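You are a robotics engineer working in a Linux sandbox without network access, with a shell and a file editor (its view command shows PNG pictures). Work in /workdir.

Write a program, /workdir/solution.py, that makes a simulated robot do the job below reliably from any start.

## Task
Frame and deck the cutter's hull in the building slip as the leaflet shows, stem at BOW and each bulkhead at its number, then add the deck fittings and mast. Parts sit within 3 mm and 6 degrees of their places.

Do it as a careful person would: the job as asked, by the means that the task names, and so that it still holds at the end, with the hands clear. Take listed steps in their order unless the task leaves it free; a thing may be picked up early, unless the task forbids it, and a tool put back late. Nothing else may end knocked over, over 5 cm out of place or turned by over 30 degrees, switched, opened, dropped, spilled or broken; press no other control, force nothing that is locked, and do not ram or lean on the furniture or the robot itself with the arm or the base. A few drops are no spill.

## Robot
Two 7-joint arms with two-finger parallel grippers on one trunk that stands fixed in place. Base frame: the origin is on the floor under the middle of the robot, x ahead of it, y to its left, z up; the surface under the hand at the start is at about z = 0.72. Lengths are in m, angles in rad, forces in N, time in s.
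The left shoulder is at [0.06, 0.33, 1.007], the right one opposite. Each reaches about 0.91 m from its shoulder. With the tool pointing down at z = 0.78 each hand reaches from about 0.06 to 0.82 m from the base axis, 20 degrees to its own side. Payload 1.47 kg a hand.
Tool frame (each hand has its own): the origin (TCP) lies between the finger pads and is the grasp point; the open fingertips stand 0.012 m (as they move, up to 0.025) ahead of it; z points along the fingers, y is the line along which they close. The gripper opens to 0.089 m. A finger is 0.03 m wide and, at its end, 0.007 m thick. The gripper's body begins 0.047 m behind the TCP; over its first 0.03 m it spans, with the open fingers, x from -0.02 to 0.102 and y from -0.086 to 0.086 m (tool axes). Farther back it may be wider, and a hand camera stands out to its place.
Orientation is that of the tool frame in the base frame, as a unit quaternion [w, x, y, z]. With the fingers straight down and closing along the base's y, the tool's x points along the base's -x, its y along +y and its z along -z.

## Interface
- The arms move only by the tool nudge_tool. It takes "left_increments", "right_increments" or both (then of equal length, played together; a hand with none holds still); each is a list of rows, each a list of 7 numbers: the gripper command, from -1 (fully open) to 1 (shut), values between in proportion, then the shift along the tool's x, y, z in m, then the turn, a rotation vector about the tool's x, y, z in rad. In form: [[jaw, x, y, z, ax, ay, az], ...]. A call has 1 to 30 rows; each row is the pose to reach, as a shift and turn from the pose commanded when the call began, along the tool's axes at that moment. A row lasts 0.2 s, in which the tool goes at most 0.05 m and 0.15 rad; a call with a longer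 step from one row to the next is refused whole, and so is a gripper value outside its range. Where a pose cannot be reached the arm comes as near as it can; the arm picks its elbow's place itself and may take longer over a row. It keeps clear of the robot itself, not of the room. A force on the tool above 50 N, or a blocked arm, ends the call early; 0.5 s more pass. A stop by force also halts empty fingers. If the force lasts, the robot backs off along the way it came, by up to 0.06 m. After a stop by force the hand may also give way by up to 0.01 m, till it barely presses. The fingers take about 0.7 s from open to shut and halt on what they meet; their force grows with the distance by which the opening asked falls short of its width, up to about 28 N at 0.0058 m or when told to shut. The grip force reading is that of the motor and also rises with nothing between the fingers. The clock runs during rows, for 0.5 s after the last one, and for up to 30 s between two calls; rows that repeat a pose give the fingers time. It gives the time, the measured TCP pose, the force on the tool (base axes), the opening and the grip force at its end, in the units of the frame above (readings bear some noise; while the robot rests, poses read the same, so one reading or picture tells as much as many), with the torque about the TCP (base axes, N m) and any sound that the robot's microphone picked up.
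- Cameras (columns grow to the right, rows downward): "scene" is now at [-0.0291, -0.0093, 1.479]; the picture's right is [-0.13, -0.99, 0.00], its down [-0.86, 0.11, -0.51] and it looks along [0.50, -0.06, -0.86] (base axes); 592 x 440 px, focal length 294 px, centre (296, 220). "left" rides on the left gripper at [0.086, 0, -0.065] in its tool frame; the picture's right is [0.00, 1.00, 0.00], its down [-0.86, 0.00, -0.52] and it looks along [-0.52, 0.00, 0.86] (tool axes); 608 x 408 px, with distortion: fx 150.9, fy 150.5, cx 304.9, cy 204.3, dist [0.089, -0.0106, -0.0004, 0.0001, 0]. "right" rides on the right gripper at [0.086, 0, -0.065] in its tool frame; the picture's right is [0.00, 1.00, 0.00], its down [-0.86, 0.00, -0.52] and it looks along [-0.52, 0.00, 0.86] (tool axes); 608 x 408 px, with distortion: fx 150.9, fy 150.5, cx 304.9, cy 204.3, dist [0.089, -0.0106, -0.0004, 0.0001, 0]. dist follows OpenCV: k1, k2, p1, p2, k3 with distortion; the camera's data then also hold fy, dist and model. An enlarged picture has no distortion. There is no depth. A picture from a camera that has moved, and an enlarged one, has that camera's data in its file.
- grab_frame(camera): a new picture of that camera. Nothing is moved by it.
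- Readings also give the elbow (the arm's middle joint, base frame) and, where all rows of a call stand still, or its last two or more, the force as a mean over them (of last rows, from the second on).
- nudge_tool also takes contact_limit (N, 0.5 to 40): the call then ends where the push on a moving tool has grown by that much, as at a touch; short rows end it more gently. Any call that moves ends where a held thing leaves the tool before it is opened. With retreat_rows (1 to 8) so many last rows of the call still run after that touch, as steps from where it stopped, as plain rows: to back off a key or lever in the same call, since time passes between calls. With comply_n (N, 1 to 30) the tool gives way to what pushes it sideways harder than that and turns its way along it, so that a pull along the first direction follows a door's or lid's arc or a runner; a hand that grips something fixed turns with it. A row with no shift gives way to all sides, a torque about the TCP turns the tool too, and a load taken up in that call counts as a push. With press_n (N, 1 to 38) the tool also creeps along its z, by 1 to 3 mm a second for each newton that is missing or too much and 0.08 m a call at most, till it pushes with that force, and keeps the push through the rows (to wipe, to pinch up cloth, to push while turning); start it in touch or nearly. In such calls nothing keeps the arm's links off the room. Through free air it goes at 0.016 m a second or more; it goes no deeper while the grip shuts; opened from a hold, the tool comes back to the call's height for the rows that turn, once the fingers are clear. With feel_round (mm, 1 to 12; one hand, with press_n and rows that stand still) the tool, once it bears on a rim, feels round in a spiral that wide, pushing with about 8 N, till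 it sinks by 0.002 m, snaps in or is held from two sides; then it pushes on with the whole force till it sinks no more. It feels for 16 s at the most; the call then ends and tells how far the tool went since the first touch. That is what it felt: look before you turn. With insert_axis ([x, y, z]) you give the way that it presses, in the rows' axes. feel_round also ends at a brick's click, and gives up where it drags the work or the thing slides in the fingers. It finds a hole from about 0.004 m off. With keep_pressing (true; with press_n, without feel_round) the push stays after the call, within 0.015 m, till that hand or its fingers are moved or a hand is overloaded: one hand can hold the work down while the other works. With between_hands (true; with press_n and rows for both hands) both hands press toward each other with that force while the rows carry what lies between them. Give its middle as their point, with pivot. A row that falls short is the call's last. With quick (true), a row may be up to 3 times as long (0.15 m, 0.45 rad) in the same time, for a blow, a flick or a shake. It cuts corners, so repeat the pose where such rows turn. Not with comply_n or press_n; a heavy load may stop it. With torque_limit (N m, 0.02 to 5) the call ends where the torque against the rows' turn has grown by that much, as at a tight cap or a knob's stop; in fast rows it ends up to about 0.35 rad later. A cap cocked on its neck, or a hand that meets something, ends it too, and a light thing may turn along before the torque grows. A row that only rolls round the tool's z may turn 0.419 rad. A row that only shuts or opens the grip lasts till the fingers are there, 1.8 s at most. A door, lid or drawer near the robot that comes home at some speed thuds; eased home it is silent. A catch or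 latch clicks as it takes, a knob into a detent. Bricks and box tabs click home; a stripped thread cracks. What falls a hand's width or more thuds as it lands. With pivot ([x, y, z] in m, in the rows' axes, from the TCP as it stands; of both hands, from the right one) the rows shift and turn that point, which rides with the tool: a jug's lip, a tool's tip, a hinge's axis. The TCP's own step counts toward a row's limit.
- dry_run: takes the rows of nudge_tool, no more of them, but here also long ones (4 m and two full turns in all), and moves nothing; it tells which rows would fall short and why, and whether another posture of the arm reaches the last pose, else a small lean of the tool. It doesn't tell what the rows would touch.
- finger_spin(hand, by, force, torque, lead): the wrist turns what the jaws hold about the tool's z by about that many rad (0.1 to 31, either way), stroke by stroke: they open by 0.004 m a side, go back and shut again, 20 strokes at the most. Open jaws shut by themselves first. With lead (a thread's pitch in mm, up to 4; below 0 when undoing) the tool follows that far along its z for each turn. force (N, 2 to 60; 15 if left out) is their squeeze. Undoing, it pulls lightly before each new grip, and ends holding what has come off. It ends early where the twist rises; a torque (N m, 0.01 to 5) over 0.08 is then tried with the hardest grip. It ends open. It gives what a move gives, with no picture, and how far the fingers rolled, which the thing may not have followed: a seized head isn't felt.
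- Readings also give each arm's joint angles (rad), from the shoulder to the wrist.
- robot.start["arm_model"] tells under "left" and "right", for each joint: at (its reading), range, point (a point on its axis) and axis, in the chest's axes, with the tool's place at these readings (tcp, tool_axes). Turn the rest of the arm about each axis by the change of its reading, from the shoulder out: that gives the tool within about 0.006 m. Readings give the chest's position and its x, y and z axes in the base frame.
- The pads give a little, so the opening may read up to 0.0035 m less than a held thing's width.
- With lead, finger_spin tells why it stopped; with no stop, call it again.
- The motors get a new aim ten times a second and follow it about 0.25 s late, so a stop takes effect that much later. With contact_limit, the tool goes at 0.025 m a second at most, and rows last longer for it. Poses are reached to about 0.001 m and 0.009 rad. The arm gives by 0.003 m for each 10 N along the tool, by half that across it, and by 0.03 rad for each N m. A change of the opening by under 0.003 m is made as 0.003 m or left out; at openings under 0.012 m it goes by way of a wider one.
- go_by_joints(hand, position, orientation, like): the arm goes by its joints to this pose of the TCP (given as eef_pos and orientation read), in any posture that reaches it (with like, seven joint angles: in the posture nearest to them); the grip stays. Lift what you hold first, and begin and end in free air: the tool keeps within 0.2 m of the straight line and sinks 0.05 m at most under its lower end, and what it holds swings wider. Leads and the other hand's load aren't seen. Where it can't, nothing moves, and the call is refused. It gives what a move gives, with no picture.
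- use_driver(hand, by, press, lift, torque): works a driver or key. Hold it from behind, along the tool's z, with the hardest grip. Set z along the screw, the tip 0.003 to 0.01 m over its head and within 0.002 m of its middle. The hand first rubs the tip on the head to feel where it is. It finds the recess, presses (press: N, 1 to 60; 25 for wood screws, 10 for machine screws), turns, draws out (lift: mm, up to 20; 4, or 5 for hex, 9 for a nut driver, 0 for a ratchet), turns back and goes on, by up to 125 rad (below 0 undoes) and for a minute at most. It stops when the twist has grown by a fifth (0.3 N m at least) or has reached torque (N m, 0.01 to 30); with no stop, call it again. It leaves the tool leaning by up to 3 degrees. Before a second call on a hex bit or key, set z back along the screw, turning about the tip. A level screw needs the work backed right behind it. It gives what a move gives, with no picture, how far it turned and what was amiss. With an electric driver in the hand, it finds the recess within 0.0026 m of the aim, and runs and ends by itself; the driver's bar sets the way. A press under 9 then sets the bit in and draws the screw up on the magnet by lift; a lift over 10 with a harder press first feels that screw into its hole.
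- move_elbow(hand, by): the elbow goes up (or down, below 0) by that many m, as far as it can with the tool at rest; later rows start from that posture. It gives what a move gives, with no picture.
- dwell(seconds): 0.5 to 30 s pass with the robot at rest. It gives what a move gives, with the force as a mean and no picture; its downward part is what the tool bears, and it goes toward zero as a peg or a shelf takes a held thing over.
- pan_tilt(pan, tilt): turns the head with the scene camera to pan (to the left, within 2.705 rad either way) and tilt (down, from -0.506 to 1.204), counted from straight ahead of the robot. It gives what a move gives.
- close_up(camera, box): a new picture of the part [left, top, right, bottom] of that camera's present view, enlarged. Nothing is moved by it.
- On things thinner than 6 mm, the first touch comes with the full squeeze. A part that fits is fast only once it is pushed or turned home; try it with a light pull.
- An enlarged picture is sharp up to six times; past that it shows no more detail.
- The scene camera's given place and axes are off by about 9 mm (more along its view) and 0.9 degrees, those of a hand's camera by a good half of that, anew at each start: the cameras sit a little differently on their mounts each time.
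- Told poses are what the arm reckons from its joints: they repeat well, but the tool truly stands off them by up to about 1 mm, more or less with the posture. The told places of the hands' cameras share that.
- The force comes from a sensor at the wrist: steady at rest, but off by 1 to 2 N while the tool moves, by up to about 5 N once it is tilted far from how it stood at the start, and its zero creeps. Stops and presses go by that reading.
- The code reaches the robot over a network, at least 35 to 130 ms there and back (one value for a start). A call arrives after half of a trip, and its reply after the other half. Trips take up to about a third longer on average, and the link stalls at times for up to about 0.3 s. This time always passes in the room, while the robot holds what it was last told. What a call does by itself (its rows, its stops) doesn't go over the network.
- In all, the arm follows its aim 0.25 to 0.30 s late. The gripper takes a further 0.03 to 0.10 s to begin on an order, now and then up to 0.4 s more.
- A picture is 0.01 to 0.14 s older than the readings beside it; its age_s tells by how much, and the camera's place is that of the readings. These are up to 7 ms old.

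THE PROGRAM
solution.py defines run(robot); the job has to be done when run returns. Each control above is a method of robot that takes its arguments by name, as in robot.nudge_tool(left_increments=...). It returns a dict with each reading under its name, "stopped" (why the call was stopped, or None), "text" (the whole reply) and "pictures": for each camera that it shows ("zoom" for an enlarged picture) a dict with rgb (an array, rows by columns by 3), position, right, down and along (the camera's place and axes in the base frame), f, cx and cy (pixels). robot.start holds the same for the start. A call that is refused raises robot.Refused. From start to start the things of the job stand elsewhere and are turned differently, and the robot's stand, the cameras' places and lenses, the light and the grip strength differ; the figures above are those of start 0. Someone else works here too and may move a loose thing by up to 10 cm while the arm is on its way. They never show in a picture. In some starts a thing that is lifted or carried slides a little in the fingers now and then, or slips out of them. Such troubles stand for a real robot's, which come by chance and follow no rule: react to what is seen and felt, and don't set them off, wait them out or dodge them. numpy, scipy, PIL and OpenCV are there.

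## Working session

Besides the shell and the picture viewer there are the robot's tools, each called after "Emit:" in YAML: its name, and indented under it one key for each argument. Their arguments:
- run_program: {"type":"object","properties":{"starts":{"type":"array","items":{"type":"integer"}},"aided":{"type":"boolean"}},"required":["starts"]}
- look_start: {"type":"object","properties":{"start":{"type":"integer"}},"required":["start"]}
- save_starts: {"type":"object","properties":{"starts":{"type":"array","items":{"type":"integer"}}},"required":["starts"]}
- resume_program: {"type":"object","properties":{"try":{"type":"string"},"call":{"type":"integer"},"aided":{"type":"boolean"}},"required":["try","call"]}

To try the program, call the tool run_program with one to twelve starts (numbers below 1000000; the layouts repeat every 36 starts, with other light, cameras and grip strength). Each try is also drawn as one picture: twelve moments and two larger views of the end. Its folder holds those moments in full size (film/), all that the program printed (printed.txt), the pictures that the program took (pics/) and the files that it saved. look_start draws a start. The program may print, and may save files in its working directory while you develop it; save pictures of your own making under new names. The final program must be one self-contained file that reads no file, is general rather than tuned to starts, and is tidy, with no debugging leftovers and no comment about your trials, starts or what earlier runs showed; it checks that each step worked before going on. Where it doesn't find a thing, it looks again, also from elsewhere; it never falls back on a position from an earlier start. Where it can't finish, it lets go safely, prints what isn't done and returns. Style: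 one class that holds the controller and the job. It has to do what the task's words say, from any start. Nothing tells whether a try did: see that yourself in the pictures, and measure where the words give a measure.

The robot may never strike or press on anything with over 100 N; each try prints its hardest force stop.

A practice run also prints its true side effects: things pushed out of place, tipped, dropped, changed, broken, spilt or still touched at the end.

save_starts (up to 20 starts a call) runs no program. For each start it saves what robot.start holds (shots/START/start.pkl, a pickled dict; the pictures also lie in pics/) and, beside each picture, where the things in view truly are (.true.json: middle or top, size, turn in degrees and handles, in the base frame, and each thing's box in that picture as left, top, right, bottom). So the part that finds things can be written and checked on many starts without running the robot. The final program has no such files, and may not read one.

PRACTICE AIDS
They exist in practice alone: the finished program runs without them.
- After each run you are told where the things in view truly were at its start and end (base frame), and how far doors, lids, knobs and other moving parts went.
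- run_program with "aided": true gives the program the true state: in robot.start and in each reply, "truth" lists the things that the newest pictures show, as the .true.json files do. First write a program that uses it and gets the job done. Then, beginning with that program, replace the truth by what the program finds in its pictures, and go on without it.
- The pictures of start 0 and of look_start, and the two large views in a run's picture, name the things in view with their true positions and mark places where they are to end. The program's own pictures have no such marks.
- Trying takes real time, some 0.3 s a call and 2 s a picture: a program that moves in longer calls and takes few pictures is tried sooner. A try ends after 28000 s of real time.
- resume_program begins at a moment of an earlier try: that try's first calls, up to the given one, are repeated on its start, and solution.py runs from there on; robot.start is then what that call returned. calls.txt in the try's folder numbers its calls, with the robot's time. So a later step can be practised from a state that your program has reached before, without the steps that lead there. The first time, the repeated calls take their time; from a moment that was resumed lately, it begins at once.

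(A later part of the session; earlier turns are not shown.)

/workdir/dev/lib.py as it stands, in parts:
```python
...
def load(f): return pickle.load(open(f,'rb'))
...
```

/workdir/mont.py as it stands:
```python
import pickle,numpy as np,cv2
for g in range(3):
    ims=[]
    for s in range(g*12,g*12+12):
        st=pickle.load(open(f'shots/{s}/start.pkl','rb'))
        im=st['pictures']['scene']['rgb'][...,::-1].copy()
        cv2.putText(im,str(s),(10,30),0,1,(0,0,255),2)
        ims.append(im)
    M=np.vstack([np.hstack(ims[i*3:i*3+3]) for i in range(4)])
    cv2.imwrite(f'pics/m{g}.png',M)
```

```bash
cd /workdir; cat src/a_geom.py src/b_kit.py
```

```text
from types import SimpleNamespace

import cv2
import numpy as np
from scipy.optimize import least_squares
from scipy.spatial.transform import Rotation

MM = 0.001
DEG = np.pi / 180
UP = np.array([0.0, 0.0, 1.0])


# ---------------------------------------------------------------- poses

def pose(position=(0, 0, 0), rotation=None):
    T = np.eye(4)
    T[:3, 3] = position
    if rotation is not None:
        T[:3, :3] = rotation
    return T


def shift(x=0.0, y=0.0, z=0.0):
    return pose((x, y, z))


def turn(x=0.0, y=0.0, z=0.0):
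    return pose(rotation=Rotation.from_rotvec([x, y, z]).as_matrix())


def from_vector(v):
    """The pose with shift v[:3] and rotation vector v[3:]."""
    return shift(*v[:3]) @ turn(*v[3:])


def to_vector(T):
    return np.r_[T[:3, 3], Rotation.from_matrix(T[:3, :3]).as_rotvec()]


def inv(T):
    return pose(-T[:3, :3].T @ T[:3, 3], T[:3, :3].T)


def apply(T, points):
    return np.asarray(points) @ T[:3, :3].T + T[:3, 3]


def unit(v):
    return v / np.maximum(np.linalg.norm(v, axis=-1, keepdims=True), 1e-12)


def yaw_of(T):
    return np.arctan2(T[1, 0] - T[0, 1], T[0, 0] + T[1, 1])


def gap(A, B):
    """Distance and angle between two poses."""
    v = to_vector(inv(A) @ B)
    return np.linalg.norm(v[:3]), np.linalg.norm(v[3:])


# ---------------------------------------------------------------- solid models (given in mm)

PLANES = {"x": (1, 2, 0), "y": (0, 2, 1), "z": (0, 1, 2)}
CELL = 0.25


def rectangle(u0, u1, v0, v1):
    return [(u0, v0), (u1, v0), (u1, v1), (u0, v1)]


def circle(u, v, radius, corners=20):
    angles = np.arange(corners) * 2 * np.pi / corners
    return list(zip(u + radius * np.cos(angles), v + radius * np.sin(angles)))


def mirrored(half):
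    """A whole outline from the half of it on the positive side of its first coordinate."""
    return list(half) + [(-u, v) for u, v in reversed(half) if u > 0]


def prism(axis, outline, low, high, colour=None, rim=None, holes=(), edges=True, flare=1.0):
    """An outline with holes, drawn out along an axis and wider by flare at the low end.
    Its sides have the colour rim."""
    loops = []
    for k, loop in enumerate([outline, *holes]):
        loop = np.array(loop, float)
        area = np.sum(loop[:, 0] * np.roll(loop[:, 1], -1) - loop[:, 1] * np.roll(loop[:, 0], -1))
        loops.append(loop if (area > 0) == (k == 0) else loop[::-1])
    corner = np.r_[loops[0].min(0), low]
    far = np.r_[loops[0].max(0), high]
    mask = np.zeros(np.ceil((far - corner)[1::-1] / CELL).astype(int) + 1, np.uint8)
    cv2.fillPoly(mask, [np.round((loop - corner[:2]) / CELL).astype(np.int32) for loop in loops], 1)
    mask = cv2.erode(mask, np.ones((3, 3)), borderValue=0)
    return SimpleNamespace(axes=np.eye(3)[list(PLANES[axis])], loops=loops, corner=corner, far=far,
                           mask=mask, colour=colour, rim=rim or colour, edges=edges, flare=flare)


def box(x0, x1, y0, y1, z0, z1, colour=None, **more):
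    return prism("z", rectangle(x0, x1, y0, y1), z0, z1, colour, **more)


def prism_edges(solid):
    """Rows of: both ends, and the normal and breadth of the two faces that meet there."""
    rows = []
    low, high = solid.corner[2], solid.far[2]
    for loop in solid.loops:
        along = np.roll(loop, -1, 0) - loop
        length = np.linalg.norm(along, axis=1)
        normal = np.c_[unit(along)[:, ::-1] * (1, -1), np.zeros(len(loop))]
        for k, (a, b) in enumerate(zip(loop, loop + along)):
            rows.append([(*a * solid.flare, low), (*b * solid.flare, low), -UP, normal[k], 50, high - low])
            rows.append([(*a, high), (*b, high), UP, normal[k], 50, high - low])
            rows.append([(*a * solid.flare, low), (*a, high), normal[k - 1], normal[k], length[k - 1], length[k]])
    return [np.r_[(np.array(row[:4]) @ solid.axes).ravel(), row[4:]] for row in rows]


def model(solids, marks=()):
    """A part made of prisms and of printed patches, each given as (corners, normal)."""
    rows = [row for solid in solids if solid.edges for row in prism_edges(solid)]
    for corners, normal in marks:
        rows += [np.r_[a, b, normal, normal, 50, 50] for a, b in zip(corners, np.roll(corners, -1, 0))]
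    rows = np.array(rows)
    length = np.linalg.norm(rows[:, 3:6] - rows[:, :3], axis=1)
    count = np.where(length < 0.6, 0, np.ceil(np.minimum(length / 1.5, 2.2 * np.sqrt(length)))).astype(int)
    edge = np.repeat(np.arange(len(rows)), count)
    fraction = np.concatenate([(np.arange(n) + 0.75) / (n + 0.5) for n in count])
    start, end = rows[edge, :3], rows[edge, 3:6]
    normals = rows[edge, 6:12].reshape(-1, 2, 3)
    bend = np.sum(normals[:, 0] * normals[:, 1], 1)
    points = (start + (end - start) * fraction[:, None]) * MM
    corners = np.vstack([np.c_[s.loops[0], np.full(len(s.loops[0]), w)] @ s.axes
                         for s in solids for w in (s.corner[2], s.far[2])]) * MM
    return SimpleNamespace(solids=solids, marks=marks, points=points, tangents=unit(end - start),
                           normals=normals, breadths=rows[edge, 12:] * MM, corners=corners,
                           rounded=(bend > 0.85) & (bend < 0.99999), rows=rows, edge=edge, fraction=fraction)


def hidden(points, eye, bodies):
    """Which points lie in, or from the eye behind, one of the bodies, given as (model, pose)."""
    result = np.zeros(len(points), bool)
    steps = np.linspace(0.02, 0.98, 14)[:, None, None]
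    for shape, T in bodies:
        local, local_eye = apply(inv(T), points) / MM, apply(inv(T), eye) / MM
        for solid in shape.solids:
            start = local @ solid.axes.T
            ray = solid.axes @ local_eye - start
            ray[np.abs(ray) < 1e-9] = 1e-9
            inset = min(0.2, (solid.far[2] - solid.corner[2]) / 4)
            a, b = (solid.corner + inset - start) / ray, (solid.far - inset - start) / ray
            enter = np.maximum(np.minimum(a, b).max(1), 0)
            leave = np.minimum(np.maximum(a, b).min(1), 1)
            k = np.flatnonzero((enter < leave) & ~result)
            if len(k):
                t = enter[k, None] + steps * (leave - enter)[k, None]
                cell = np.round((start[k, :2] + t * ray[k, :2] - solid.corner[:2]) / CELL).astype(int)
                result[k] = solid.mask[cell[..., 1], cell[..., 0]].any(0)
    return result


# ---------------------------------------------------------------- the kit (mm; x to the bow, z up)

SLOTS = {number: 198.0 - 38 * number for number in range(1, 10)}
SECTIONS = {1: (62, 1.7), 2: (84, 2.03), 3: (100, 2.42), 4: (110, 2.89), 5: (114, 3.27),
            6: (106, 2.59), 7: (96, 2.08), 8: (88, 1.63), 9: (76, 1.38)}  # beam and fullness
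TRANSOM_SLOT = -170.0
SHEER = 70.0
DECK = 75.0
MAST_AT = 65.0


def slip_model():
    rail = [(2.75, 0), (17.9, 0), (17.9, 2), (7.05, 2), (7.05, 13.4), (4.25, 13.4), (2.75, 10.3)]
    solids = [box(-197, 213, -44.9, 44.9, -13.5, 0, "white"),
              prism("y", [(180.5, 0), (190, 0), (190, 9), (183, 9), (180.5, 5.8)], -7, 7),
              prism("y", [(-180.5, 0), (-188, 0), (-188, 13.2), (-183, 13.2), (-180.5, 10)], -7, 7)]
    for side in (1, -1):
        solids.append(prism("x", [(side * y, z) for y, z in rail], -175, 175))
        solids += [prism("z", circle(x, side * 13, 2.85, 12), 2, 3.4) for x in (-163, -49, 65, 141)]
    return model(solids)


def notch(middle, half, top, floor, chamfer):
    """The corners of a slot with a chamfered mouth, from its positive side to its negative one."""
    lip = top - np.sign(top - floor) * chamfer
    return [(middle + half + chamfer, top), (middle + half, lip), (middle + half, floor),
            (middle - half, floor), (middle - half, lip), (middle - half - chamfer, top)]


def keel_model():
    outline = [(-180, SHEER), (-180, 0), (180, 0), (180, 11), (190, 22.2), (202, 48.2), (206, 82), (197, 82),
               (197, SHEER)]
    for x in [*SLOTS.values(), TRANSOM_SLOT]:
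        outline += notch(x, 2.77, SHEER, 44, 1.2)
    step = rectangle(MAST_AT - 5.35, MAST_AT + 5.35, -5.35, 5.35)
    return model([prism("y", outline, -2.5, 2.5, "ply", "red"),
                  box(MAST_AT - 9, MAST_AT + 9, -9, 9, 36.2, SHEER, "red", holes=[step]),
                  *[prism("z", circle(x, 0, 2), SHEER, 78, edges=False) for x in (-158, -44, -19, 180)]])


def frame_model(beam, fullness, colour="ply", notched=True):
    """A bulkhead or the transom. Its origin is the middle of its top edge."""
    depths = np.array([54, 52, 49, 45, 40, 34, 27, 19, 10, 0])
    side = 8 + (beam / 2 - 8) * (1 - (depths / 54) ** fullness) ** 0.85
    half = [(0, -26), (2.85, -26), (2.85, -52.8), (4.05, -54), *zip(side, -depths)]
    half += notch(20, 3.3, 0, -10.1, 1) if notched else []
    return model([prism("x", mirrored(half), -2.5, 2.5, colour, "red")])


def deck_model(stations, holes, openings):
    """A deck from its half breadths, round holes and openings. Its origin is on the middle of its top."""
    middle = (stations[0][0] + stations[-1][0]) / 2
    outline = [(x - middle, y) for y, x in mirrored([(y, x) for x, y in stations])]
    loops = [circle(x - middle, 0, radius, 16) for x, radius in holes]
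    loops += [rectangle(x - middle - a, x - middle + a, -b, b) for x, a, b in openings]
    return model([prism("z", outline, -5, 0, "ply", "red", holes=loops)])


def aft_deck_model():
    return deck_model([(-173, 33), (-144, 38), (-106, 44), (-68, 48.3), (-30.3, 53)], [(-158, 2.25), (-44, 2.25)],
                      [(-120, 14.15, 13.15), (-72, 17.15, 16.15)])


def fore_deck_model():
    return deck_model([(-29.7, 53), (8, 57), (46, 55), (84, 50), (122, 42), (160, 31), (180, 19.2), (194.2, 6)],
                      [(-19, 2.25), (180, 2.25), (MAST_AT, 5.4)], [(14, 22.15, 19.15), (132, 8.15, 20.15)])


def block(half_length, half_breadth, low, high, colour=None):
    return box(-half_length, half_length, -half_breadth, half_breadth, low, high, colour)


def windlass_model():
    return model([block(8, 19.9, -4, 0), block(11, 22.9, 0, 2.7, "red"),
                  box(-4.9, 4.9, 17, 22.85, 2.7, 21.7, "red"), box(-4.9, 4.9, -22.85, -17, 2.7, 21.7, "red"),
                  prism("y", circle(0, 13, 6.5, 8), -17, 17, "red", edges=False)])


def grating_model():
    holes = [np.c_[rectangle(x - 1.4, x + 1.4, y - 1.4, y + 1.4), np.full(4, 11.2)]
             for x in range(-18, 19, 6) for y in range(-15, 16, 6)]
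    return model([block(22, 19, -4, 0), block(24.8, 21.8, 0, 9.6), block(23, 20, 9.6, 11.2, "yellow")],
                 [(corners, UP) for corners in holes])


def companion_model():
    return model([block(17, 16, -4, 0), block(19.8, 18.75, 0, 17.2, "red"), block(20.85, 19.85, 17.2, 19.2, "red")])


def skylight_model():
    panes = [np.array(rectangle(x - 4.1, x + 4.1, side * 3, side * 13.4)) for x in (-10, 0, 10) for side in (1, -1)]
    return model([block(14, 12.9, -4, 0), prism("x", mirrored([(0, 17.15), (16, 11.05), (16, 0)]), -17, 17, "white")],
                 [(np.c_[pane, 17.2 - 0.381 * np.abs(pane[:, 1])], unit(np.array([0, 0.381 * np.sign(pane[0, 1]), 1])))
                  for pane in panes])


def stringer_model():
    return model([block(165, 3, -10, 0, "red")])


def mast_model():
    return model([prism("z", circle(0, 0, 4.25), 0, 136, "yellow", flare=1.2), prism("z", circle(0, 0, 4.1), 136, 157.5)])


# ---------------------------------------------------------------- the robot's build

SHOULDERS = {"left": np.array([0.06, 0.33, 1.007]), "right": np.array([0.06, -0.33, 1.007])}
OPEN = 0.0887
MOUNT = pose((0.086, 0, -0.065), Rotation.from_matrix([[0, -0.8564, -0.5163], [1, 0, 0],
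                                                       [0, -0.5163, 0.8564]]).as_matrix())


def fingertip(opening):
    """How far the fingertips stand ahead of the TCP: they swing on 55 mm links."""
    return np.sqrt(0.055 ** 2 - (0.0355 - (OPEN - opening) / 2) ** 2) - 0.030


def fingers_model(opening):
    inner, tip = opening / 2 / MM + 0.2, fingertip(opening) / MM + 1.5
    outline = [(inner, tip), (inner + 9, tip), (inner + 22, tip - 40), (inner + 50, -50), (inner, -50)]
    return model([prism("x", [(side * y, z) for y, z in outline], -17, 17) for side in (1, -1)])


def pointing_down(position, azimuth):
    """The tool pose with the fingers straight down and the hand's camera toward an azimuth."""
    return pose(position) @ turn(z=azimuth) @ turn(x=np.pi)


def azimuth_of(T):
    return np.arctan2(T[1, 0] + T[0, 1], T[0, 0] - T[1, 1])


def wrap(angle):
    return (angle + np.pi) % (2 * np.pi) - np.pi


def heading(hand, position):
    return np.arctan2(*(position - SHOULDERS[hand])[1::-1])


def wrist_turn(hand, T):
    """The last joint's angle from the middle of its range, with the elbow up."""
    return wrap(azimuth_of(T) - heading(hand, T[:3, 3]))


def stretch(hand, T):
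    """The distance from shoulder to wrist at a tool pose."""
    shoulder = apply(inv(T), SHOULDERS[hand])
    return np.hypot(np.hypot(*shoulder[:2]) - 0.076, shoulder[2] + 0.247)


def ease(hand, T):
    """The room (m) that an arm has left to its limits at a tool pose; below 0 it cannot get there."""
    span = stretch(hand, T)
    return min(0.645 - span, span - 0.11, 0.15 * (2.85 - abs(wrist_turn(hand, T))))


def within_reach(hand, T):
    """A tool pose, shifted toward or away from the shoulder as far as the arm needs."""
    outward = unit((T[:3, 3] - SHOULDERS[hand]) * (1, 1, 0))
    for _ in range(60):
        span = stretch(hand, T)
        if 0.17 < span < 0.625:
            break
        T = pose(0.01 * np.sign(0.4 - span) * outward) @ T
    return T
```

```bash
cd /workdir; cat src/c_vision.py src/c_with_scan.py src/d_arm.py
```

```text
# ---------------------------------------------------------------- fitting models to pictures

def project(view, points):
    """Pixels and depths of points of the base frame."""
    local = apply(inv(view.camera), points)
    depth = np.maximum(local[..., 2], 1e-4)
    return view.f * local[..., :2] / depth[..., None] + view.centre, depth


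def in_picture(view, pixels, margin):
    size = np.array(view.image.shape[1::-1])
    return np.all((pixels >= margin) & (pixels <= size - 1 - margin), axis=-1)


def visible_edges(view, shape, T, others, most=700):
    """Indices of the edge points of a model that show as a clean line in a view."""
    eye = view.camera[:3, 3]
    points = apply(T, shape.points)
    pixels, depth = project(view, points)
    sight = unit(apply(inv(T), eye) - shape.points)
    facing = np.einsum("nkd,nd->nk", shape.normals, sight)
    breadth = facing * shape.breadths * (view.f / depth)[:, None]
    front = breadth > 0.7
    sliver = (front & (breadth < 3.0)).any(1)
    outline = (facing[:, 0] > 0) != (facing[:, 1] > 0)
    lengthwise = np.abs(np.sum(shape.tangents * sight, 1)) > 0.96
    keep = np.where(shape.rounded, outline, front.any(1) & ~sliver) & ~lengthwise
    index = np.flatnonzero(keep & in_picture(view, pixels, 4) & (depth > 0.02))
    index = index[~hidden(points[index], eye, [(shape, T), *others, *view.fingers])]
    if len(index) > most:
        index = index[np.linspace(0, len(index) - 1, most).astype(int)]
    return index


def edge_profiles(view, shape, T, index, reach):
    """For edge points: the edge strength across each, out to reach (m), and how many
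    pixels the point goes across for each unit of a small shift and turn of the model."""
    local = shape.points[index]
    points = apply(T, local)
    pixels, depth = project(view, points)
    along = unit(project(view, points + 1e-4 * shape.tangents[index] @ T[:3, :3].T)[0] - pixels)
    across = along[:, ::-1] * (1, -1)
    slope = np.c_[across * view.f, -np.sum(across * (pixels - view.centre), 1)] / depth[:, None]
    slope = slope @ view.camera[:3, :3].T @ T[:3, :3]
    radius = int(np.clip(reach * view.f / np.median(depth), 4, 70))
    offsets = np.arange(-radius - 1, radius + 2)[None, :, None]
    colours = 0
    for slide in (-1.5, 0, 1.5):
        grid = ((pixels + slide * along)[:, None] + offsets * across[:, None]).astype(np.float32)
        colours = colours + cv2.remap(view.image, grid, None, cv2.INTER_LINEAR,
                                      borderMode=cv2.BORDER_REPLICATE) / 3
    strength = np.linalg.norm(colours[:, 2:] - colours[:, :-2], axis=2) / 2
    return strength, np.c_[slope, np.cross(local, slope)], radius


def edge_peaks(strength, radius, keep=6):
    """Places (pixels from the middle) and weights of the strongest edges in each profile."""
    before, middle, after = strength[:, :-2], strength[:, 1:-1], strength[:, 2:]
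    height = np.where((middle >= before) & (middle > after), middle, 0)
    fine = 0.5 * (before - after) / np.minimum(before - 2 * middle + after, -1e-9)
    order = np.argsort(-height, axis=1)[:, :keep]
    place = order + 1 - radius + np.clip(np.take_along_axis(fine, order, 1), -0.5, 0.5)
    return place, edge_weight(np.take_along_axis(height, order, 1))


def edge_weight(strength):
    return strength ** 2 / (strength ** 2 + 0.022 ** 2)


def levers(shape):
    """How far a model's edges go for each unit of a shift and turn."""
    size = np.abs(shape.points).max(0)
    return np.r_[1, 1, 1, max(size[1:]), max(size[::2]), max(size[:2])]


def search(views, shape, T, spread, others):
    """The pose near T, within about 2.5 times the spread, whose edges lie best on the pictures'."""
    reach = 2.5 * np.linalg.norm(spread * levers(shape))
    tables = []
    for view in views:
        index = visible_edges(view, shape, T, others, 350)
        if len(index) > 5:
            strength, slope, radius = edge_profiles(view, shape, T, index, reach)
            weight = edge_weight(strength).astype(np.float32)
            tables.append((weight - cv2.blur(weight, (21, 1)), slope, radius))
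    random = np.random.default_rng(0)
    trials = np.r_[np.zeros((1, 6)), random.uniform(-2.5, 2.5, (3000, 6))] * spread
    for blur in (2.5, 1.8, 1.2, 0.8):
        score = -0.002 * np.sum((trials / spread) ** 2, 1)
        for weight, slope, radius in tables:
            soft = cv2.GaussianBlur(weight, (0, 0), blur, sigmaY=0.01) * np.sqrt(blur)
            column = np.clip(np.round(trials @ slope.T + radius), 0, 2 * radius).astype(int)
            score = score + soft[np.arange(len(soft)), column].mean(1) / len(tables)
        leaders = trials[np.argsort(-score)[:30]]
        trials = np.r_[leaders, np.repeat(leaders, 40, 0) + random.normal(size=(1200, 6)) * spread * blur / 7]
    return T @ from_vector(leaders[0])


def refine(views, shape, T, guess, spread, others):
    """Draw a model's edges onto the nearest edges of the pictures. Gives the pose, its
    covariance, and the share of the model's edge points that lie on an edge."""
    prior = np.diag(1 / spread ** 2)
    for widths in ((5, 3.5, 2.5), (2.5, 1.8, 1.2), (1.2, 0.9, 0.7, 0.7)):
        places, weights, slopes = [], [], []
        for view in views:
            index = visible_edges(view, shape, T, others)
            if len(index) > 5:
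                strength, slope, radius = edge_profiles(view, shape, T, index, 0)
                place, weight = edge_peaks(strength, radius)
                places.append(place), weights.append(weight), slopes.append(slope)
        if not places:
            return SimpleNamespace(pose=guess, covariance=np.diag(spread ** 2), share=0.0, count=0)
        place, weight, slope = map(np.concatenate, (places, weights, slopes))
        step, strayed = np.zeros(6), to_vector(inv(guess) @ T)
        for width in widths:
            miss = place - (slope @ step)[:, None]
            claim = weight * np.exp(-0.5 * (miss / width) ** 2)
            claim /= claim.sum(1, keepdims=True) + 0.25
            trust = min(1.0, 60 / len(slope)) / (0.6 * width) ** 2
            information = trust * (slope.T * claim.sum(1)) @ slope + prior
            pull = trust * slope.T @ np.sum(claim * miss, 1) - prior @ (strayed + step)
            step = step + np.linalg.solve(information, pull)
        T = T @ from_vector(step)
    miss = place - (slope @ step)[:, None]
    share = np.mean(np.max(weight * (np.abs(miss) < 1.0), 1))
    return SimpleNamespace(pose=T, covariance=np.linalg.inv(information), share=share, count=len(slope))


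def shrunk(view, factor):
    image = cv2.resize(view.image, None, fx=1 / factor, fy=1 / factor, interpolation=cv2.INTER_AREA)
    return SimpleNamespace(**{**vars(view), "image": cv2.GaussianBlur(image, (0, 0), 0.5), "f": view.f / factor,
                              "centre": (view.centre + 0.5) / factor - 0.5})


def fit(views, shape, guess, spread, others=()):
    """Fit a model's edges to pictures, in smaller copies first if the guess is loose. The
    spread tells how far off it may be, as shifts and turns in the model's axes."""
    spread = np.asarray(spread, float)
    scale = max(view.f / np.linalg.norm(view.camera[:3, 3] - guess[:3, 3]) for view in views)
    factor = min(4, int(scale * np.max(spread * levers(shape)) / 3))
    T, left = guess, spread
    if factor > 1:
        small = [shrunk(view, factor) for view in views]
        rough = refine(small, shape, search(small, shape, T, spread, others), guess, spread, others)
        T, left = rough.pose, np.minimum(spread, 2 * np.sqrt(np.diag(rough.covariance)))
    return refine(views, shape, search(views, shape, T, left, others), guess, spread, others)


def best(fits):
    return max(fits, key=lambda found: found.share)


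def make_view(picture, correction, fingers=()):
    axes = np.array([picture["right"], picture["down"], picture["along"]]).T
    told = pose(picture["position"], Rotation.from_matrix(axes).as_matrix())
    image = cv2.GaussianBlur(np.log(picture["rgb"].astype(np.float32) + 25), (0, 0), 0.7)
    return SimpleNamespace(image=image, rgb=picture["rgb"], told=told, camera=told @ correction, f=picture["f"],
                           centre=np.array([picture["cx"], picture["cy"]]) - 0.5, fingers=fingers)


def solve_mount(views, poses):
    """How a hand's camera sits off its told place, from the poses at which its views show one
    resting thing. Gives that correction, the thing's pose and the worst miss (m)."""
    seen = [inv(view.camera) @ T for view, T in zip(views, poses)]
    anchors = [shift(*apply(inv(T), view.tool[:3, 3])[:2]) for view, T in zip(views, poses)]

    def misses(x):
        rows = [to_vector(inv(poses[0] @ from_vector(x[6:]) @ anchor) @ view.told @ from_vector(x[:6]) @ T @ anchor)
                for view, T, anchor in zip(views, seen, anchors)]
        return np.array(rows)

    def costs(x):
        return np.r_[(misses(x) / ([0.0004] * 3 + [0.0015] * 3)).ravel(), x[:3] / 0.01, x[3:6] / 0.015]

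    x = least_squares(costs, np.zeros(12), loss="soft_l1", x_scale=0.001).x
    return from_vector(x[:6]), poses[0] @ from_vector(x[6:]), np.linalg.norm(misses(x)[:, :3], axis=1).max()


# ---------------------------------------------------------------- finding things by colour

HUES = {"white": (0.30, 0.50), "ply": (0.52, 1.00), "red": (0.85, 1.35), "yellow": (0.50, 1.50)}


def tints(rgb):
    """Per pixel, the logarithms of red over green, of red over blue and of brightness."""
    red, green, blue = np.log(cv2.GaussianBlur(rgb.astype(np.float32), (0, 0), 0.8) + 4).transpose(2, 0, 1)
    return np.dstack([red - green, red - blue, (red + green + blue) / 3])


def mat_tint(rgb):
    """The tint of the mat, which is the bluest thing in a wide picture."""
    tint = tints(rgb).reshape(-1, 3)
    tint = tint[tint[:, 2] > 3.5]
    return np.median(tint[tint[:, 1] < np.percentile(tint[:, 1], 25)], axis=0)


def colour_maps(view, mat):
    """How well each pixel agrees with each of the kit's colours, from 0 to 1."""
    tint = tints(view.rgb) - mat
    maps = {name: np.exp(-0.5 * np.sum(((tint[..., :2] - hue) / (0.17, 0.28)) ** 2, 2)) for name, hue in HUES.items()}
    maps["white"] *= np.clip((tint[..., 2] - 0.4) / 0.7, 0, 1)
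    return np.array(list(maps.values()), np.float32)


def signature(shape, attitude):
    """For a part that rests in an attitude: points that show it from above and points beside
    it, each with the index of the colour that the former should have and the latter not."""
    random = np.random.default_rng(0)
    bodies, sky = [(shape, attitude)], 50 * UP
    points, colours = [], []
    for solid in shape.solids:
        cells = np.argwhere(solid.mask)[:, ::-1] * CELL + solid.corner[:2]
        count = min(6000, int(len(cells) * CELL ** 2 * (solid.far[2] - solid.corner[2]) / 4))
        local = np.c_[random.choice(cells, count), random.uniform(solid.corner[2], solid.far[2], count)]
        inner = apply(attitude, local @ solid.axes * MM)
        others = [(SimpleNamespace(solids=[s for s in shape.solids if not s.colour]), attitude)]
        if solid.colour:
            inner = inner[~hidden(inner + 0.002 * UP, sky, others if solid.rim == solid.colour else bodies)]
            flat = abs(attitude[2, :3] @ solid.axes[2]) > 0.7
            points.append(inner)
            colours += [list(HUES).index(solid.colour if flat else solid.rim)] * len(inner)
    order = random.permutation(len(colours))
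    points, colours = np.vstack(points)[order], np.array(colours)[order]
    ring, parents = np.tile(points, (8, 1))[:3000], np.tile(colours, 8)[:3000]
    push = np.c_[unit(random.normal(size=(len(ring), 2))), np.zeros(len(ring))] * 0.007
    beside = ~hidden(ring + push - UP, sky, bodies) & ~hidden(ring + 0.7 * push - UP, sky, bodies)
    return (points[:120], colours[:120]), ((ring + push)[beside][:120], parents[beside][:120])


def likeness(view, marks, places, count):
    """How much a view looks like a signature at places (rows of x, y, z and yaw)."""
    cos, sin = np.cos(places[:, 3:]), np.sin(places[:, 3:])
    means = []
    for points, colours in marks:
        x, y, z = points[:count].T
        world = np.dstack([cos * x - sin * y, sin * x + cos * y, 0 * cos + z]) + places[:, None, :3]
        pixels = project(view, world)[0]
        seen = in_picture(view, pixels, 0)
        column, row = np.round(pixels * seen[..., None]).astype(int).transpose(2, 0, 1)
        means.append(np.where(seen, view.maps[colours[:count], row, column], 0.25).mean(1))
    return means[0] - means[1]


def scan(view, shape, attitude, height, draws=60000, keep=6):
    """The poses, with their likeness, at which a view best shows a part that rests in an
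    attitude with its origin at a height."""
    random = np.random.default_rng(0)
    marks = signature(shape, attitude)
    points, colours = marks[0]
    odds = view.maps[colours[0]].ravel().astype(float) ** 2 + 1e-9
    row, column = np.divmod(random.choice(len(odds), draws, p=odds / odds.sum()), view.maps.shape[2])
    rays = np.c_[(np.c_[column, row] - view.centre) / view.f, np.ones(draws)] @ view.camera[:3, :3].T
    anchor, yaw = points[random.integers(len(points), size=draws)], random.uniform(0, 2 * np.pi, draws)
    eye = view.camera[:3, 3]
    hits = eye + rays * ((height + anchor[:, 2] - eye[2]) / np.minimum(rays[:, 2], -0.1))[:, None]
    places = np.c_[hits - Rotation.from_rotvec(np.outer(yaw, UP)).apply(anchor), yaw]
    places = places[np.argsort(-likeness(view, marks, places, 14))[:draws // 20]]
    radius = np.linalg.norm(points[:, :2], axis=1).max() + 0.005
    for step in (0.006, 0.003, 0.0015, 0.001):
        score = likeness(view, marks, places, 120)
        order, leaders = np.argsort(-score), []
        while len(order) and len(leaders) < 2 * keep:
            leaders.append(order[0])
            apart = places[order] - places[order[0]]
            order = order[(np.linalg.norm(apart[:, :2], axis=1) > 0.015) | (np.abs(wrap(apart[:, 3])) > 0.5)]
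        found = [(score[k], pose(places[k, :3]) @ turn(z=places[k, 3]) @ attitude) for k in leaders[:keep]]
        jitter = random.normal(size=(120 * len(leaders), 4)) * (step, step, 0, step / radius)
        places = np.r_[places[leaders], np.repeat(places[leaders], 120, 0) + jitter * random.random((len(jitter), 1))]
    return found


class Shipwright:
    """Drives the robot and builds the hull."""

    def __init__(self, robot):
        self.robot = robot
        self.state = robot.start
        self.aim = {hand: self.tool(hand) for hand in SHOULDERS}
        self.opening = {hand: OPEN for hand in SHOULDERS}
        self.correction = {camera: np.eye(4) for camera in ("left", "right", "scene")}

    # ------------------------------------------------------------ moving

    def tool(self, hand):
        w, x, y, z = self.state[hand + "_orientation"]
        return pose(self.state[hand + "_eef_pos"], Rotation.from_quat([x, y, z, w]).as_matrix())

    def width(self, hand):
        return self.state[hand + "_gripper_width"]

    def force(self, hand):
        return np.array(self.state[hand + "_contact_force"])

    def follow(self, hand, path, **options):
        """Take a tool through poses, a row each. Tells whether it got to the last one."""
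        jaw = float(np.clip(1 - 2 * self.opening[hand] / OPEN, -1, 1))
        for first in range(0, len(path), 28):
            part = path[first:first + 28]
            rows = [[jaw, *map(float, to_vector(inv(self.aim[hand]) @ T))] for T in part]
            self.state = self.robot.nudge_tool(**{hand + "_increments": rows}, **options)
            distance, angle = gap(self.tool(hand), part[-1])
            if self.state["stopped"] or distance > 0.008 or angle > 0.06:
                self.aim[hand] = self.tool(hand)
                return False
            self.aim[hand] = part[-1]
        return True

    def line(self, hand, start, goal, step=0.04):
        """Poses along a straight line; the wrist turns the way round that its range allows."""
        tilts = [to_vector(turn(z=-azimuth_of(T)) @ pose(rotation=T[:3, :3]) @ turn(x=np.pi))[3:]
                 for T in (start, goal)]
        turns = [wrist_turn(hand, T) for T in (start, goal)]
        direct = abs(turns[1] - turns[0]) > np.pi and gap(start, goal)[1] < 0.3
        turns[1] = turns[0] + wrap(turns[1] - turns[0]) if direct else turns[1]
        for count in range(1, 400):
            path = [start]
            for s in np.arange(1, count + 1) / count:
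                position = start[:3, 3] + s * (goal - start)[:3, 3]
                azimuth = heading(hand, position) + turns[0] + s * (turns[1] - turns[0])
                tilt = tilts[0] + s * (tilts[1] - tilts[0])
                path.append(pose(position) @ turn(z=azimuth) @ turn(*tilt) @ turn(x=np.pi))
            if np.all(np.array([gap(a, b) for a, b in zip(path, path[1:])]) <= (step, 0.13)):
                return path[1:]

    def move(self, hand, *goals, step=0.04, **options):
        path = [self.aim[hand]]
        for goal in goals:
            path += self.line(hand, path[-1], goal, step)
        return self.follow(hand, path[1:], **options)

    def settle(self, hand):
        """Let a tool in free air come to rest, and trim it onto its aim."""
        goal = self.aim[hand]
        for _ in range(3):
            self.follow(hand, [goal] * 2)
            miss = to_vector(inv(goal) @ self.tool(hand))
            if np.linalg.norm(miss[:3]) < 0.0008 and np.linalg.norm(miss[3:]) < 0.006:
                self.aim[hand] = goal @ from_vector(miss / 3)
                break
            self.aim[hand] = goal @ from_vector(miss * 0.8)

    def grip(self, hand, opening):
        self.opening[hand] = opening
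        self.follow(hand, [self.aim[hand]] * 2)

    def reset_posture(self, hand, goal):
        """Go by the joints to a pose, into the posture with the elbow up."""
        mirror = 1 if hand == "right" else -1
        like = [mirror * heading(hand, goal[:3, 3]), 0.0, 0.0, 2.2, 0.0, 1.0, -mirror * wrist_turn(hand, goal)]
        x, y, z, w = Rotation.from_matrix(goal[:3, :3]).as_quat()
        self.state = self.robot.go_by_joints(hand=hand, position=goal[:3, 3].tolist(),
                                             orientation=[w, x, y, z], like=list(map(float, like)))
        self.aim[hand] = goal

    # ------------------------------------------------------------ looking

    def picture(self, hand, points, margin=0.006):
        """An enlarged picture of a hand's camera that takes in some points."""
        lens = self.robot.start["pictures"][hand]
        local = apply(inv(self.tool(hand) @ MOUNT @ self.correction[hand]), points)
        local = local[local[:, 2] > 0.02]
        flat = local[:, :2] / local[:, 2:]
        flat = np.clip(np.r_[flat - margin / local[:, 2:], flat + margin / local[:, 2:]], (-1.7, -1.2), (1.7, 1.2))
        low, high = flat.min(0), flat.max(0)
        middle, half = (low + high) / 2, np.maximum((high - low) / 2, (0.3, 0.2))
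        half = max(half / (1, 0.67)) * np.array([1, 0.67])
        middle = np.clip(middle, np.minimum(half - (1.7, 1.2), 0), np.maximum((1.7, 1.2) - half, 0))
        rim = middle + half * np.array([(-1, 0), (1, 0), (0, -1), (0, 1)])
        square = np.sum(rim ** 2, 1, keepdims=True)
        pixels = rim * (1 + lens["dist"][0] * square + lens["dist"][1] * square ** 2) * lens["f"]
        pixels = np.clip(pixels + (lens["cx"], lens["cy"]), 0, lens["rgb"].shape[1::-1])
        window = [int(round(value)) for value in (*pixels.min(0), *pixels.max(0))]
        zoom = self.robot.close_up(camera=hand, box=window)["pictures"]["zoom"]
        view = make_view(zoom, self.correction[hand])
        view.tool = view.told @ inv(MOUNT)
        view.fingers = [(fingers_model(self.width(hand)), view.tool)]
        return view
```

```bash
cd /workdir; cat dev/dbg.py dev/lib.py dev/lib2.py dev/e6.py dev/t9.py dev/mont.py; ls runs runs/012_start0 runs/010_start0 | head -120
```

```text
import pickle, time
np.set_printoptions(suppress=True, linewidth=200, precision=4, legacy='1.25')
def vs(T):
    v = to_vector(T); return '[%.2f %.2f %.2f | %.2f %.2f %.2f]' % (*(v[:3] * 1000), *np.degrees(v[3:]))
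def draw(view, items, others=()):
    im = np.ascontiguousarray(view.rgb[..., ::-1]).copy()
    for shape, T in items:
        k = visible_edges(view, shape, T, [o for o in list(others) + list(items) if o[0] is not shape or o[1] is not T], 1500)
        for u, v in project(view, apply(T, shape.points[k]))[0]: cv2.circle(im, (int(u * 16), int(v * 16)), 10, (0, 255, 0), -1, cv2.LINE_AA, 4)
    return im
def keep(name, view, items=(), **more):
    cv2.imwrite(name + '.png', draw(view, items))
    d = {k: v for k, v in vars(view).items() if k not in ('image', 'fingers')}
    pickle.dump({**d, **more}, open(name + '.pkl', 'wb'))
def scene_zoom(w, point, size=.15):
    p = w.robot.grab_frame(camera='scene')['pictures']['scene']; v = make_view(p, np.eye(4))
    (u, r), d = project(v, np.array(point)); h = max(size / 2 * v.f / d, 37)
    z = w.robot.close_up(camera='scene', box=[int(max(0, u - h * 1.345)), int(max(0, r - h)), int(min(592, u + h * 1.345)), int(min(440, r + h))])
    return make_view(z['pictures']['zoom'], np.eye(4))
import sys,glob,pickle,time
for f in ['src/a_geom.py','src/c_vision.py','src/c_with_scan.py']: exec(open('/workdir/'+f).read())
np.set_printoptions(suppress=True,linewidth=200,precision=4,legacy='1.25')
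def load(f): return pickle.load(open(f,'rb'))
def draw(view,items,others=(),scale=1):
    im=np.ascontiguousarray(view.rgb[...,::-1]).copy()
    if scale!=1: im=cv2.resize(im,None,fx=scale,fy=scale,interpolation=cv2.INTER_CUBIC)
    for shape,T in items:
        k=visible_edges(view,shape,T,[o for o in list(others)+list(items) if o[0] is not shape or o[1] is not T],3000)
        for u,v in (project(view,apply(T,shape.points[k]))[0]+.5)*scale-.5: cv2.circle(im,(int(u*16),int(v*16)),12,(0,255,0),-1,cv2.LINE_AA,4)
    return im
def sheet(L,name,cols=2):
    h=max(l.shape[0] for l in L); w=max(l.shape[1] for l in L)
    L=[cv2.copyMakeBorder(l,0,h-l.shape[0],0,w-l.shape[1],cv2.BORDER_CONSTANT) for l in L]
    while len(L)%cols: L.append(np.zeros_like(L[0]))
    cv2.imwrite(f'/workdir/pics/{name}.png',np.vstack([np.hstack(L[i:i+cols]) for i in range(0,len(L),cols)]))
def dimfit(build,D,free,groups,iters=8,verbose=True,radius=(10,8,6,5,4,4,4,4),pspread=(.002,.002,.002,.01,.01,.01),dsig=3.,others=(),vsig=None):
    """groups: list of [views, T]; fits dims + one pose per group (+ per view shift)"""
    D=dict(D); D0=dict(D); T0=[g[1].copy() for g in groups]; nf=len(free)
    views=[(gi,v) for gi,g in enumerate(groups) for v in g[0]]; c0=[v.camera.copy() for _,v in views]
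    n=nf+6*len(groups)+(6*len(views) if vsig is not None else 0)
    for it in range(iters):
        sh=build(D); dP=[]
        for k in free:
            s2=build({**D,k:D[k]+.02}); r=s2.rows[sh.edge]; dP.append(((r[:,:3]+(r[:,3:6]-r[:,:3])*sh.fraction[:,None])*MM-sh.points)/.02)
        dP=np.array(dP).reshape(nf,len(sh.points),3); J=[];PL=[];W=[]
        for vi,(gi,v) in enumerate(views):
            T=groups[gi][1]; k=visible_edges(v,sh,T,others,1500)
            if len(k)<5: continue
            R=radius[min(it,len(radius)-1)]
            dep=np.median(project(v,apply(T,sh.points[k]))[1])
            st,sl,rad,_,_=edge_profiles(v,sh,T,k,R*dep/v.f); pl,w=edge_peaks(st,rad)
            j=np.zeros((len(k),n)); j[:,:nf]=np.einsum('fnd,nd->nf',dP[:,k],sl[:,:3]); j[:,nf+6*gi:nf+6*gi+6]=sl
            if vsig is not None:
                A=inv(v.camera)@T; s3=sl[:,:3]@A[:3,:3].T; pc=apply(A,sh.points[k]); o=nf+6*len(groups)+6*vi
                j[:,o:o+6]=-np.c_[s3,np.cross(pc,s3)]
            J.append(j);PL.append(pl);W.append(w)
        J,PL,W=map(np.concatenate,(J,PL,W))
        sig=np.r_[np.full(nf,dsig),np.tile(pspread,len(groups)),np.tile(vsig,len(views)) if vsig is not None else []]
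        cur=np.r_[[D[k]-D0[k] for k in free],np.concatenate([to_vector(inv(a)@g[1]) for a,g in zip(T0,groups)]),np.concatenate([to_vector(inv(c)@v.camera) for c,(_,v) in zip(c0,views)]) if vsig is not None else []]
        x=np.zeros(n)
        for wd in np.linspace(R/2.2,max(R/5,.7),4):
            miss=PL-(J@x)[:,None]; cl=W*np.exp(-.5*(miss/wd)**2); cl/=cl.sum(1,keepdims=True)+.25
            tr=.1/(.6*wd)**2; H=tr*(J.T*cl.sum(1))@J+np.diag(1/sig**2)
            x=x+np.linalg.solve(H,tr*J.T@(cl*miss).sum(1)-(cur+x)/sig**2)
        for i,k in enumerate(free): D[k]+=x[i]
        for gi,g in enumerate(groups): g[1]=g[1]@from_vector(x[nf+6*gi:nf+6*gi+6])
        if vsig is not None:
            for vi,(_,v) in enumerate(views): o=nf+6*len(groups)+6*vi; v.camera=v.camera@from_vector(x[o:o+6])
    sd=np.sqrt(np.diag(np.linalg.inv(H)))
    if verbose:
        print(' '.join(f'{k}={D[k]:.2f}({sd[i]:.2f})' for i,k in enumerate(free)))
        print('share',np.mean(np.max(W*(abs(miss)<1),1)).round(2),'rms',np.sqrt((cl*miss**2).sum()/cl.sum()).round(2))
    return D
exec(open('/workdir/dev/lib.py').read()); exec(open('/workdir/src/b_kit.py').read())
def vs(T):
    v = to_vector(T); return '[%.2f %.2f %.2f | %.2f %.2f %.2f]' % (*(v[:3] * 1000), *np.degrees(v[3:]))
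def LV(f,X=None):
    d=load(f); v=SimpleNamespace(**d); v.image=cv2.GaussianBlur(np.log(v.rgb.astype(np.float32) + 25), (0, 0), 0.7)
    v.fingers=[(fingers_model(d.get('width',OPEN)),v.tool)] if 'tool' in d else []
    if X is not None: v.camera=v.told@X
    return v
def run(robot):
    w=Shipwright(robot); t0=time.time()
    tr=robot.start['truth']; pickle.dump(tr,open('truth.pkl','wb'))
    k=[t for t in tr if t['name']=='false keel'][0]['centre']; sx,sy=k[0]-.098,k[1]+.005
    S=shift(sx,sy,.745)@turn(z=-np.pi/2); slip=slip_model()
    park={'left':pointing_down([.36,.42,1.03],0),'right':pointing_down([.36,-.44,1.03],0)}
    for h in park:
        w.move(h,shift(z=1.06-w.aim[h][2,3])@w.aim[h]); w.reset_posture(h,park[h])
    def over(h,name,x,y):
        T=within_reach(h,pointing_down([x,y,1.03],0)); ok=w.move(h,T); w.settle(h); c=T[:3,3]*[1,1,0]+[0,0,.73]
        keep(name,w.picture(h,c+[[.19,.25,0],[.19,-.25,0],[-.29,.25,0],[-.29,-.25,0]]),width=w.width(h)); print(name,ok,T[:3,3],w.state[h+'_elbow'])
    for h in('right','left'):
        if h=='right': over(h,'look',.53,-.14)
        hd=heading(h,np.array([sx,sy,0]))
        for i,(az,tilt) in enumerate([(-1.7,0),(-1.7,.45),(0,-.25),(0,.45),(1.7,.45),(1.7,0)]):
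            T=within_reach(h,pointing_down([sx,sy,.93],hd+az)@turn(y=tilt)); ok=w.move(h,T); w.settle(h)
            keep(f'cal_{h}{i}',w.picture(h,apply(S,slip.corners),.02),width=w.width(h)); print(h,i,ok,T[:3,3],w.state[h+'_elbow'])
        over(h,f'over_{h}0',sx,sy+(.1 if h=='left' else -.1)); over(h,f'over_{h}1',sx,sy+(.3 if h=='left' else -.33))
        w.move(h,park[h])
    print('real',time.time()-t0)
exec(open('/workdir/dev/lib2.py').read())
slip=slip_model(); out={}
for s in(0,3,5,8,9,15,23,29):
    d=f'runs/012_start{s}/'; v=LV(d+'look.pkl'); mat=mat_tint(v.rgb); v.maps=colour_maps(v,mat); t=time.time()
    c=scan(v,slip,np.eye(4),.745); t1=time.time()-t
    F=[fit([v],slip,T@X,[.006,.005,.008,.02,.015,.015]) for _,T in c[:1] for X in(np.eye(4),shift(.016)@turn(z=np.pi))]; f=best(F)
    print(s,'mat',mat.round(2),[round(float(a),2) for a,_ in c],vs(c[0][1]),vs(f.pose),[round(float(x.share),2) for x in F],round(t1,1),round(time.time()-t-t1,1))
    for h in('right','left'):
        V=[LV(d+f'cal_{h}{i}.pkl') for i in range(6)]
        F=[fit([x],slip,f.pose,[.008,.008,.008,.02,.02,.02]) for x in V]
        k=[i for i in range(6) if F[i].share>.6]
        X,S,miss=solve_mount([V[i] for i in k],[F[i].pose for i in k])
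        for x in V: x.camera=x.told@X
        F2=[fit([x],slip,S,[.002,.002,.002,.006,.006,.006]) for x in V]
        X2,S2,miss2=solve_mount(V,[x.pose for x in F2]); out[s,h]=X2; out[s,h,'S']=S2
        print('  ',h,[round(float(x.share),2) for x in F],[round(float(x.share),2) for x in F2],vs(X2),vs(S2),round(miss*1000,1),round(miss2*1000,1),[mat_tint(LV(d+f'over_{h}{i}.pkl').rgb).round(2) for i in(0,1)])
pickle.dump(out,open('dev/cal.pkl','wb'))
import sys,cv2,numpy as np
out,cols,d=sys.argv[1],int(sys.argv[2]),sys.argv[3]
L=[]
for n in sys.argv[4:]:
    rot=n.startswith('r:'); n=n[2:] if rot else n
    im=cv2.imread(f'{d}/{n}.png' if not n.endswith('.png') else f'{d}/{n}')
    if rot: im=im[::-1,::-1].copy()
    c=np.zeros((410,608,3),np.uint8); s=min(410/im.shape[0],608/im.shape[1],1)
    if s<1: im=cv2.resize(im,None,fx=s,fy=s,interpolation=cv2.INTER_AREA)
    c[:im.shape[0],:im.shape[1]]=im[:410,:608]
    cv2.putText(c,n[-24:],(4,16),0,.55,(0,255,255),1); L.append(c)
while len(L)%cols: L.append(np.zeros_like(L[0]))
cv2.imwrite(f'/workdir/pics/{out}.png',np.vstack([np.hstack(L[i:i+cols]) for i in range(0,len(L),cols)]))
runs:
002_start1
004_start0
005_start0
006_start0
007_start0
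008_start0
009_start0
010_start0
011_start0
012_start0
012_start15
012_start23
012_start29
012_start3
012_start5
012_start8
012_start9

runs/010_start0:
calls.txt
comp0.pkl
comp0.png
comp1.pkl
comp1.png
comp2.pkl
comp2.png
comp3.pkl
comp3.png
comp4.pkl
comp4.png
comp5.pkl
comp5.png
film
film.png
grat1.pkl
grat1.png
grat2.pkl
grat2.png
grat3.pkl
grat3.png
grat4.pkl
grat4.png
pics
printed.txt
sky0.pkl
sky0.png
sky1.pkl
sky1.png
sky2.pkl
sky2.png
sky3.pkl
sky3.png
sky4.pkl
sky4.png
sky5.pkl
sky5.png
solution.py
wind1.pkl
wind1.png
wind2.pkl
wind2.png
wind3.pkl
wind3.png
wind4.pkl
wind4.png
wind5.pkl
wind5.png

runs/012_start0:
cal_left0.pkl
cal_left0.png
cal_left1.pkl
cal_left1.png
cal_left2.pkl
cal_left2.png
cal_left3.pkl
cal_left3.png
cal_left4.pkl
cal_left4.png
cal_left5.pkl
cal_left5.png
cal_right0.pkl
cal_right0.png
cal_right1.pkl
cal_right1.png
cal_right2.pkl
cal_right2.png
cal_right3.pkl
cal_right3.png
cal_right4.pkl
cal_right4.png
cal_right5.pkl
cal_right5.png
calls.txt
film
film.png
look.pkl
look.png
over_left0.pkl
over_left0.png
over_left1.pkl
over_left1.png
over_right0.pkl
over_right0.png
over_right1.pkl
over_right1.png
pics
printed.txt
solution.py
truth.pkl
```

View /workdir/start0/pics/000_scene.png

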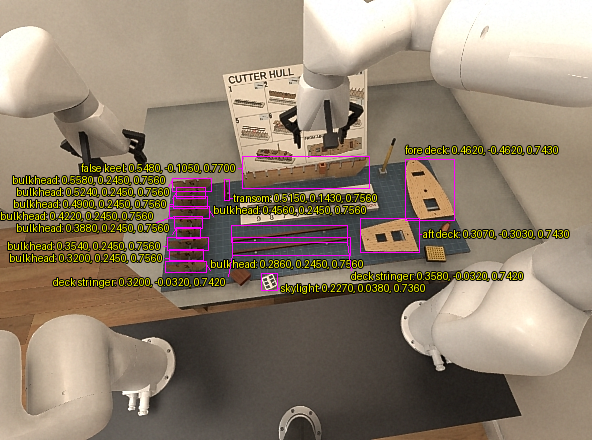

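```bash
cd /workdir; python3 dev/mont.py m 3 runs/012_start0 look over_left0 over_left1 over_right0 over_right1 cal_right0 cal_right1 cal_right2 cal_right3; python3 -c "
import pickle
for t in pickle.load(open('runs/012_start0/truth.pkl','rb')): print(t)"; cat runs/012_start0/printed.txt | head -40
```

```text
{'name': 'false keel', 'centre': [0.548, -0.105, 0.77], 'size': [0.386, 0.018, 0.082], 'yaw': -90.0, 'tilt': 0, 'foot_top_z': [0.729, 0.811]}
{'name': 'bulkhead', 'centre': [0.388, 0.245, 0.756], 'size': [0.005, 0.062, 0.054], 'yaw': 0.0, 'tilt': 0, 'foot_top_z': [0.729, 0.783]}
{'name': 'bulkhead', 'centre': [0.524, 0.245, 0.756], 'size': [0.005, 0.084, 0.054], 'yaw': 0.0, 'tilt': 0, 'foot_top_z': [0.729, 0.783]}
{'name': 'bulkhead', 'centre': [0.286, 0.245, 0.756], 'size': [0.005, 0.1, 0.054], 'yaw': 0.0, 'tilt': 0, 'foot_top_z': [0.729, 0.783]}
{'name': 'bulkhead', 'centre': [0.456, 0.245, 0.756], 'size': [0.005, 0.11, 0.054], 'yaw': 0.0, 'tilt': 0, 'foot_top_z': [0.729, 0.783]}
{'name': 'bulkhead', 'centre': [0.558, 0.245, 0.756], 'size': [0.005, 0.114, 0.054], 'yaw': 0.0, 'tilt': 0, 'foot_top_z': [0.729, 0.783]}
{'name': 'bulkhead', 'centre': [0.354, 0.245, 0.756], 'size': [0.005, 0.106, 0.054], 'yaw': 0.0, 'tilt': 0, 'foot_top_z': [0.729, 0.783]}
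{'name': 'bulkhead', 'centre': [0.49, 0.245, 0.756], 'size': [0.005, 0.096, 0.054], 'yaw': 0.0, 'tilt': 0, 'foot_top_z': [0.729, 0.783]}
{'name': 'bulkhead', 'centre': [0.32, 0.245, 0.756], 'size': [0.005, 0.088, 0.054], 'yaw': 0.0, 'tilt': 0, 'foot_top_z': [0.729, 0.783]}
{'name': 'bulkhead', 'centre': [0.422, 0.245, 0.756], 'size': [0.005, 0.076, 0.054], 'yaw': 0.0, 'tilt': 0, 'foot_top_z': [0.729, 0.783]}
{'name': 'transom', 'centre': [0.515, 0.143, 0.756], 'size': [0.005, 0.066, 0.054], 'yaw': -90.0, 'tilt': 0, 'foot_top_z': [0.729, 0.783]}
{'name': 'deck stringer', 'centre': [0.358, -0.032, 0.742], 'size': [0.33, 0.006, 0.01], 'yaw': -90.0, 'tilt': 0, 'foot_top_z': [0.737, 0.747]}
{'name': 'deck stringer', 'centre': [0.32, -0.032, 0.742], 'size': [0.33, 0.006, 0.01], 'yaw': -90.0, 'tilt': 0, 'foot_top_z': [0.737, 0.747]}
{'name': 'aft deck', 'centre': [0.307, -0.303, 0.743], 'size': [0.143, 0.106, 0.005], 'yaw': -90.0, 'tilt': 0, 'foot_top_z': [0.741, 0.746]}
{'name': 'fore deck', 'centre': [0.462, -0.462, 0.743], 'size': [0.224, 0.114, 0.005], 'yaw': 0.0, 'tilt': 0, 'foot_top_z': [0.741, 0.746]}
{'name': 'skylight', 'centre': [0.227, 0.038, 0.736], 'size': [0.034, 0.032, 0.022], 'yaw': 18.0, 'tilt': 29, 'foot_top_z': [0.718, 0.754]}
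look True [ 0.53 -0.14  1.03] [0.139, -0.3098, 1.293]
right 0 True [ 0.45 -0.1   0.93] [0.1011, -0.304, 1.301]
right 1 True [ 0.45 -0.1   0.93] [0.1269, -0.289, 1.2941]
right 2 True [ 0.45 -0.1   0.93] [0.159, -0.2949, 1.2862]
right 3 True [ 0.45 -0.1   0.93] [0.0259, -0.312, 1.3021]
right 4 True [ 0.45 -0.1   0.93] [0.1332, -0.3051, 1.2951]
right 5 True [ 0.45 -0.1   0.93] [0.101, -0.3062, 1.301]
over_right0 True [ 0.45 -0.2   1.03] [0.0419, -0.3291, 1.3039]
over_right1 True [ 0.45 -0.43  1.03] [0.0329, -0.342, 1.3032]
left 0 True [ 0.45 -0.1   0.93] [0.1939, 0.232, 1.254]
left 1 True [ 0.45 -0.1   0.93] [0.236, 0.2512, 1.2331]
left 2 True [ 0.45 -0.1   0.93] [0.2161, 0.1779, 1.2101]
left 3 True [ 0.45 -0.1   0.93] [0.1309, 0.2631, 1.2881]
left 4 True [ 0.45 -0.1   0.93] [0.154, 0.169, 1.239]
left 5 True [ 0.45 -0.1   0.93] [0.17, 0.21, 1.2561]
over_left0 True [0.45 0.   1.03] [0.1249, 0.277, 1.2927]
over_left1 True [0.45 0.2  1.03] [0.0479, 0.3429, 1.304]
real 45.647826194763184
```

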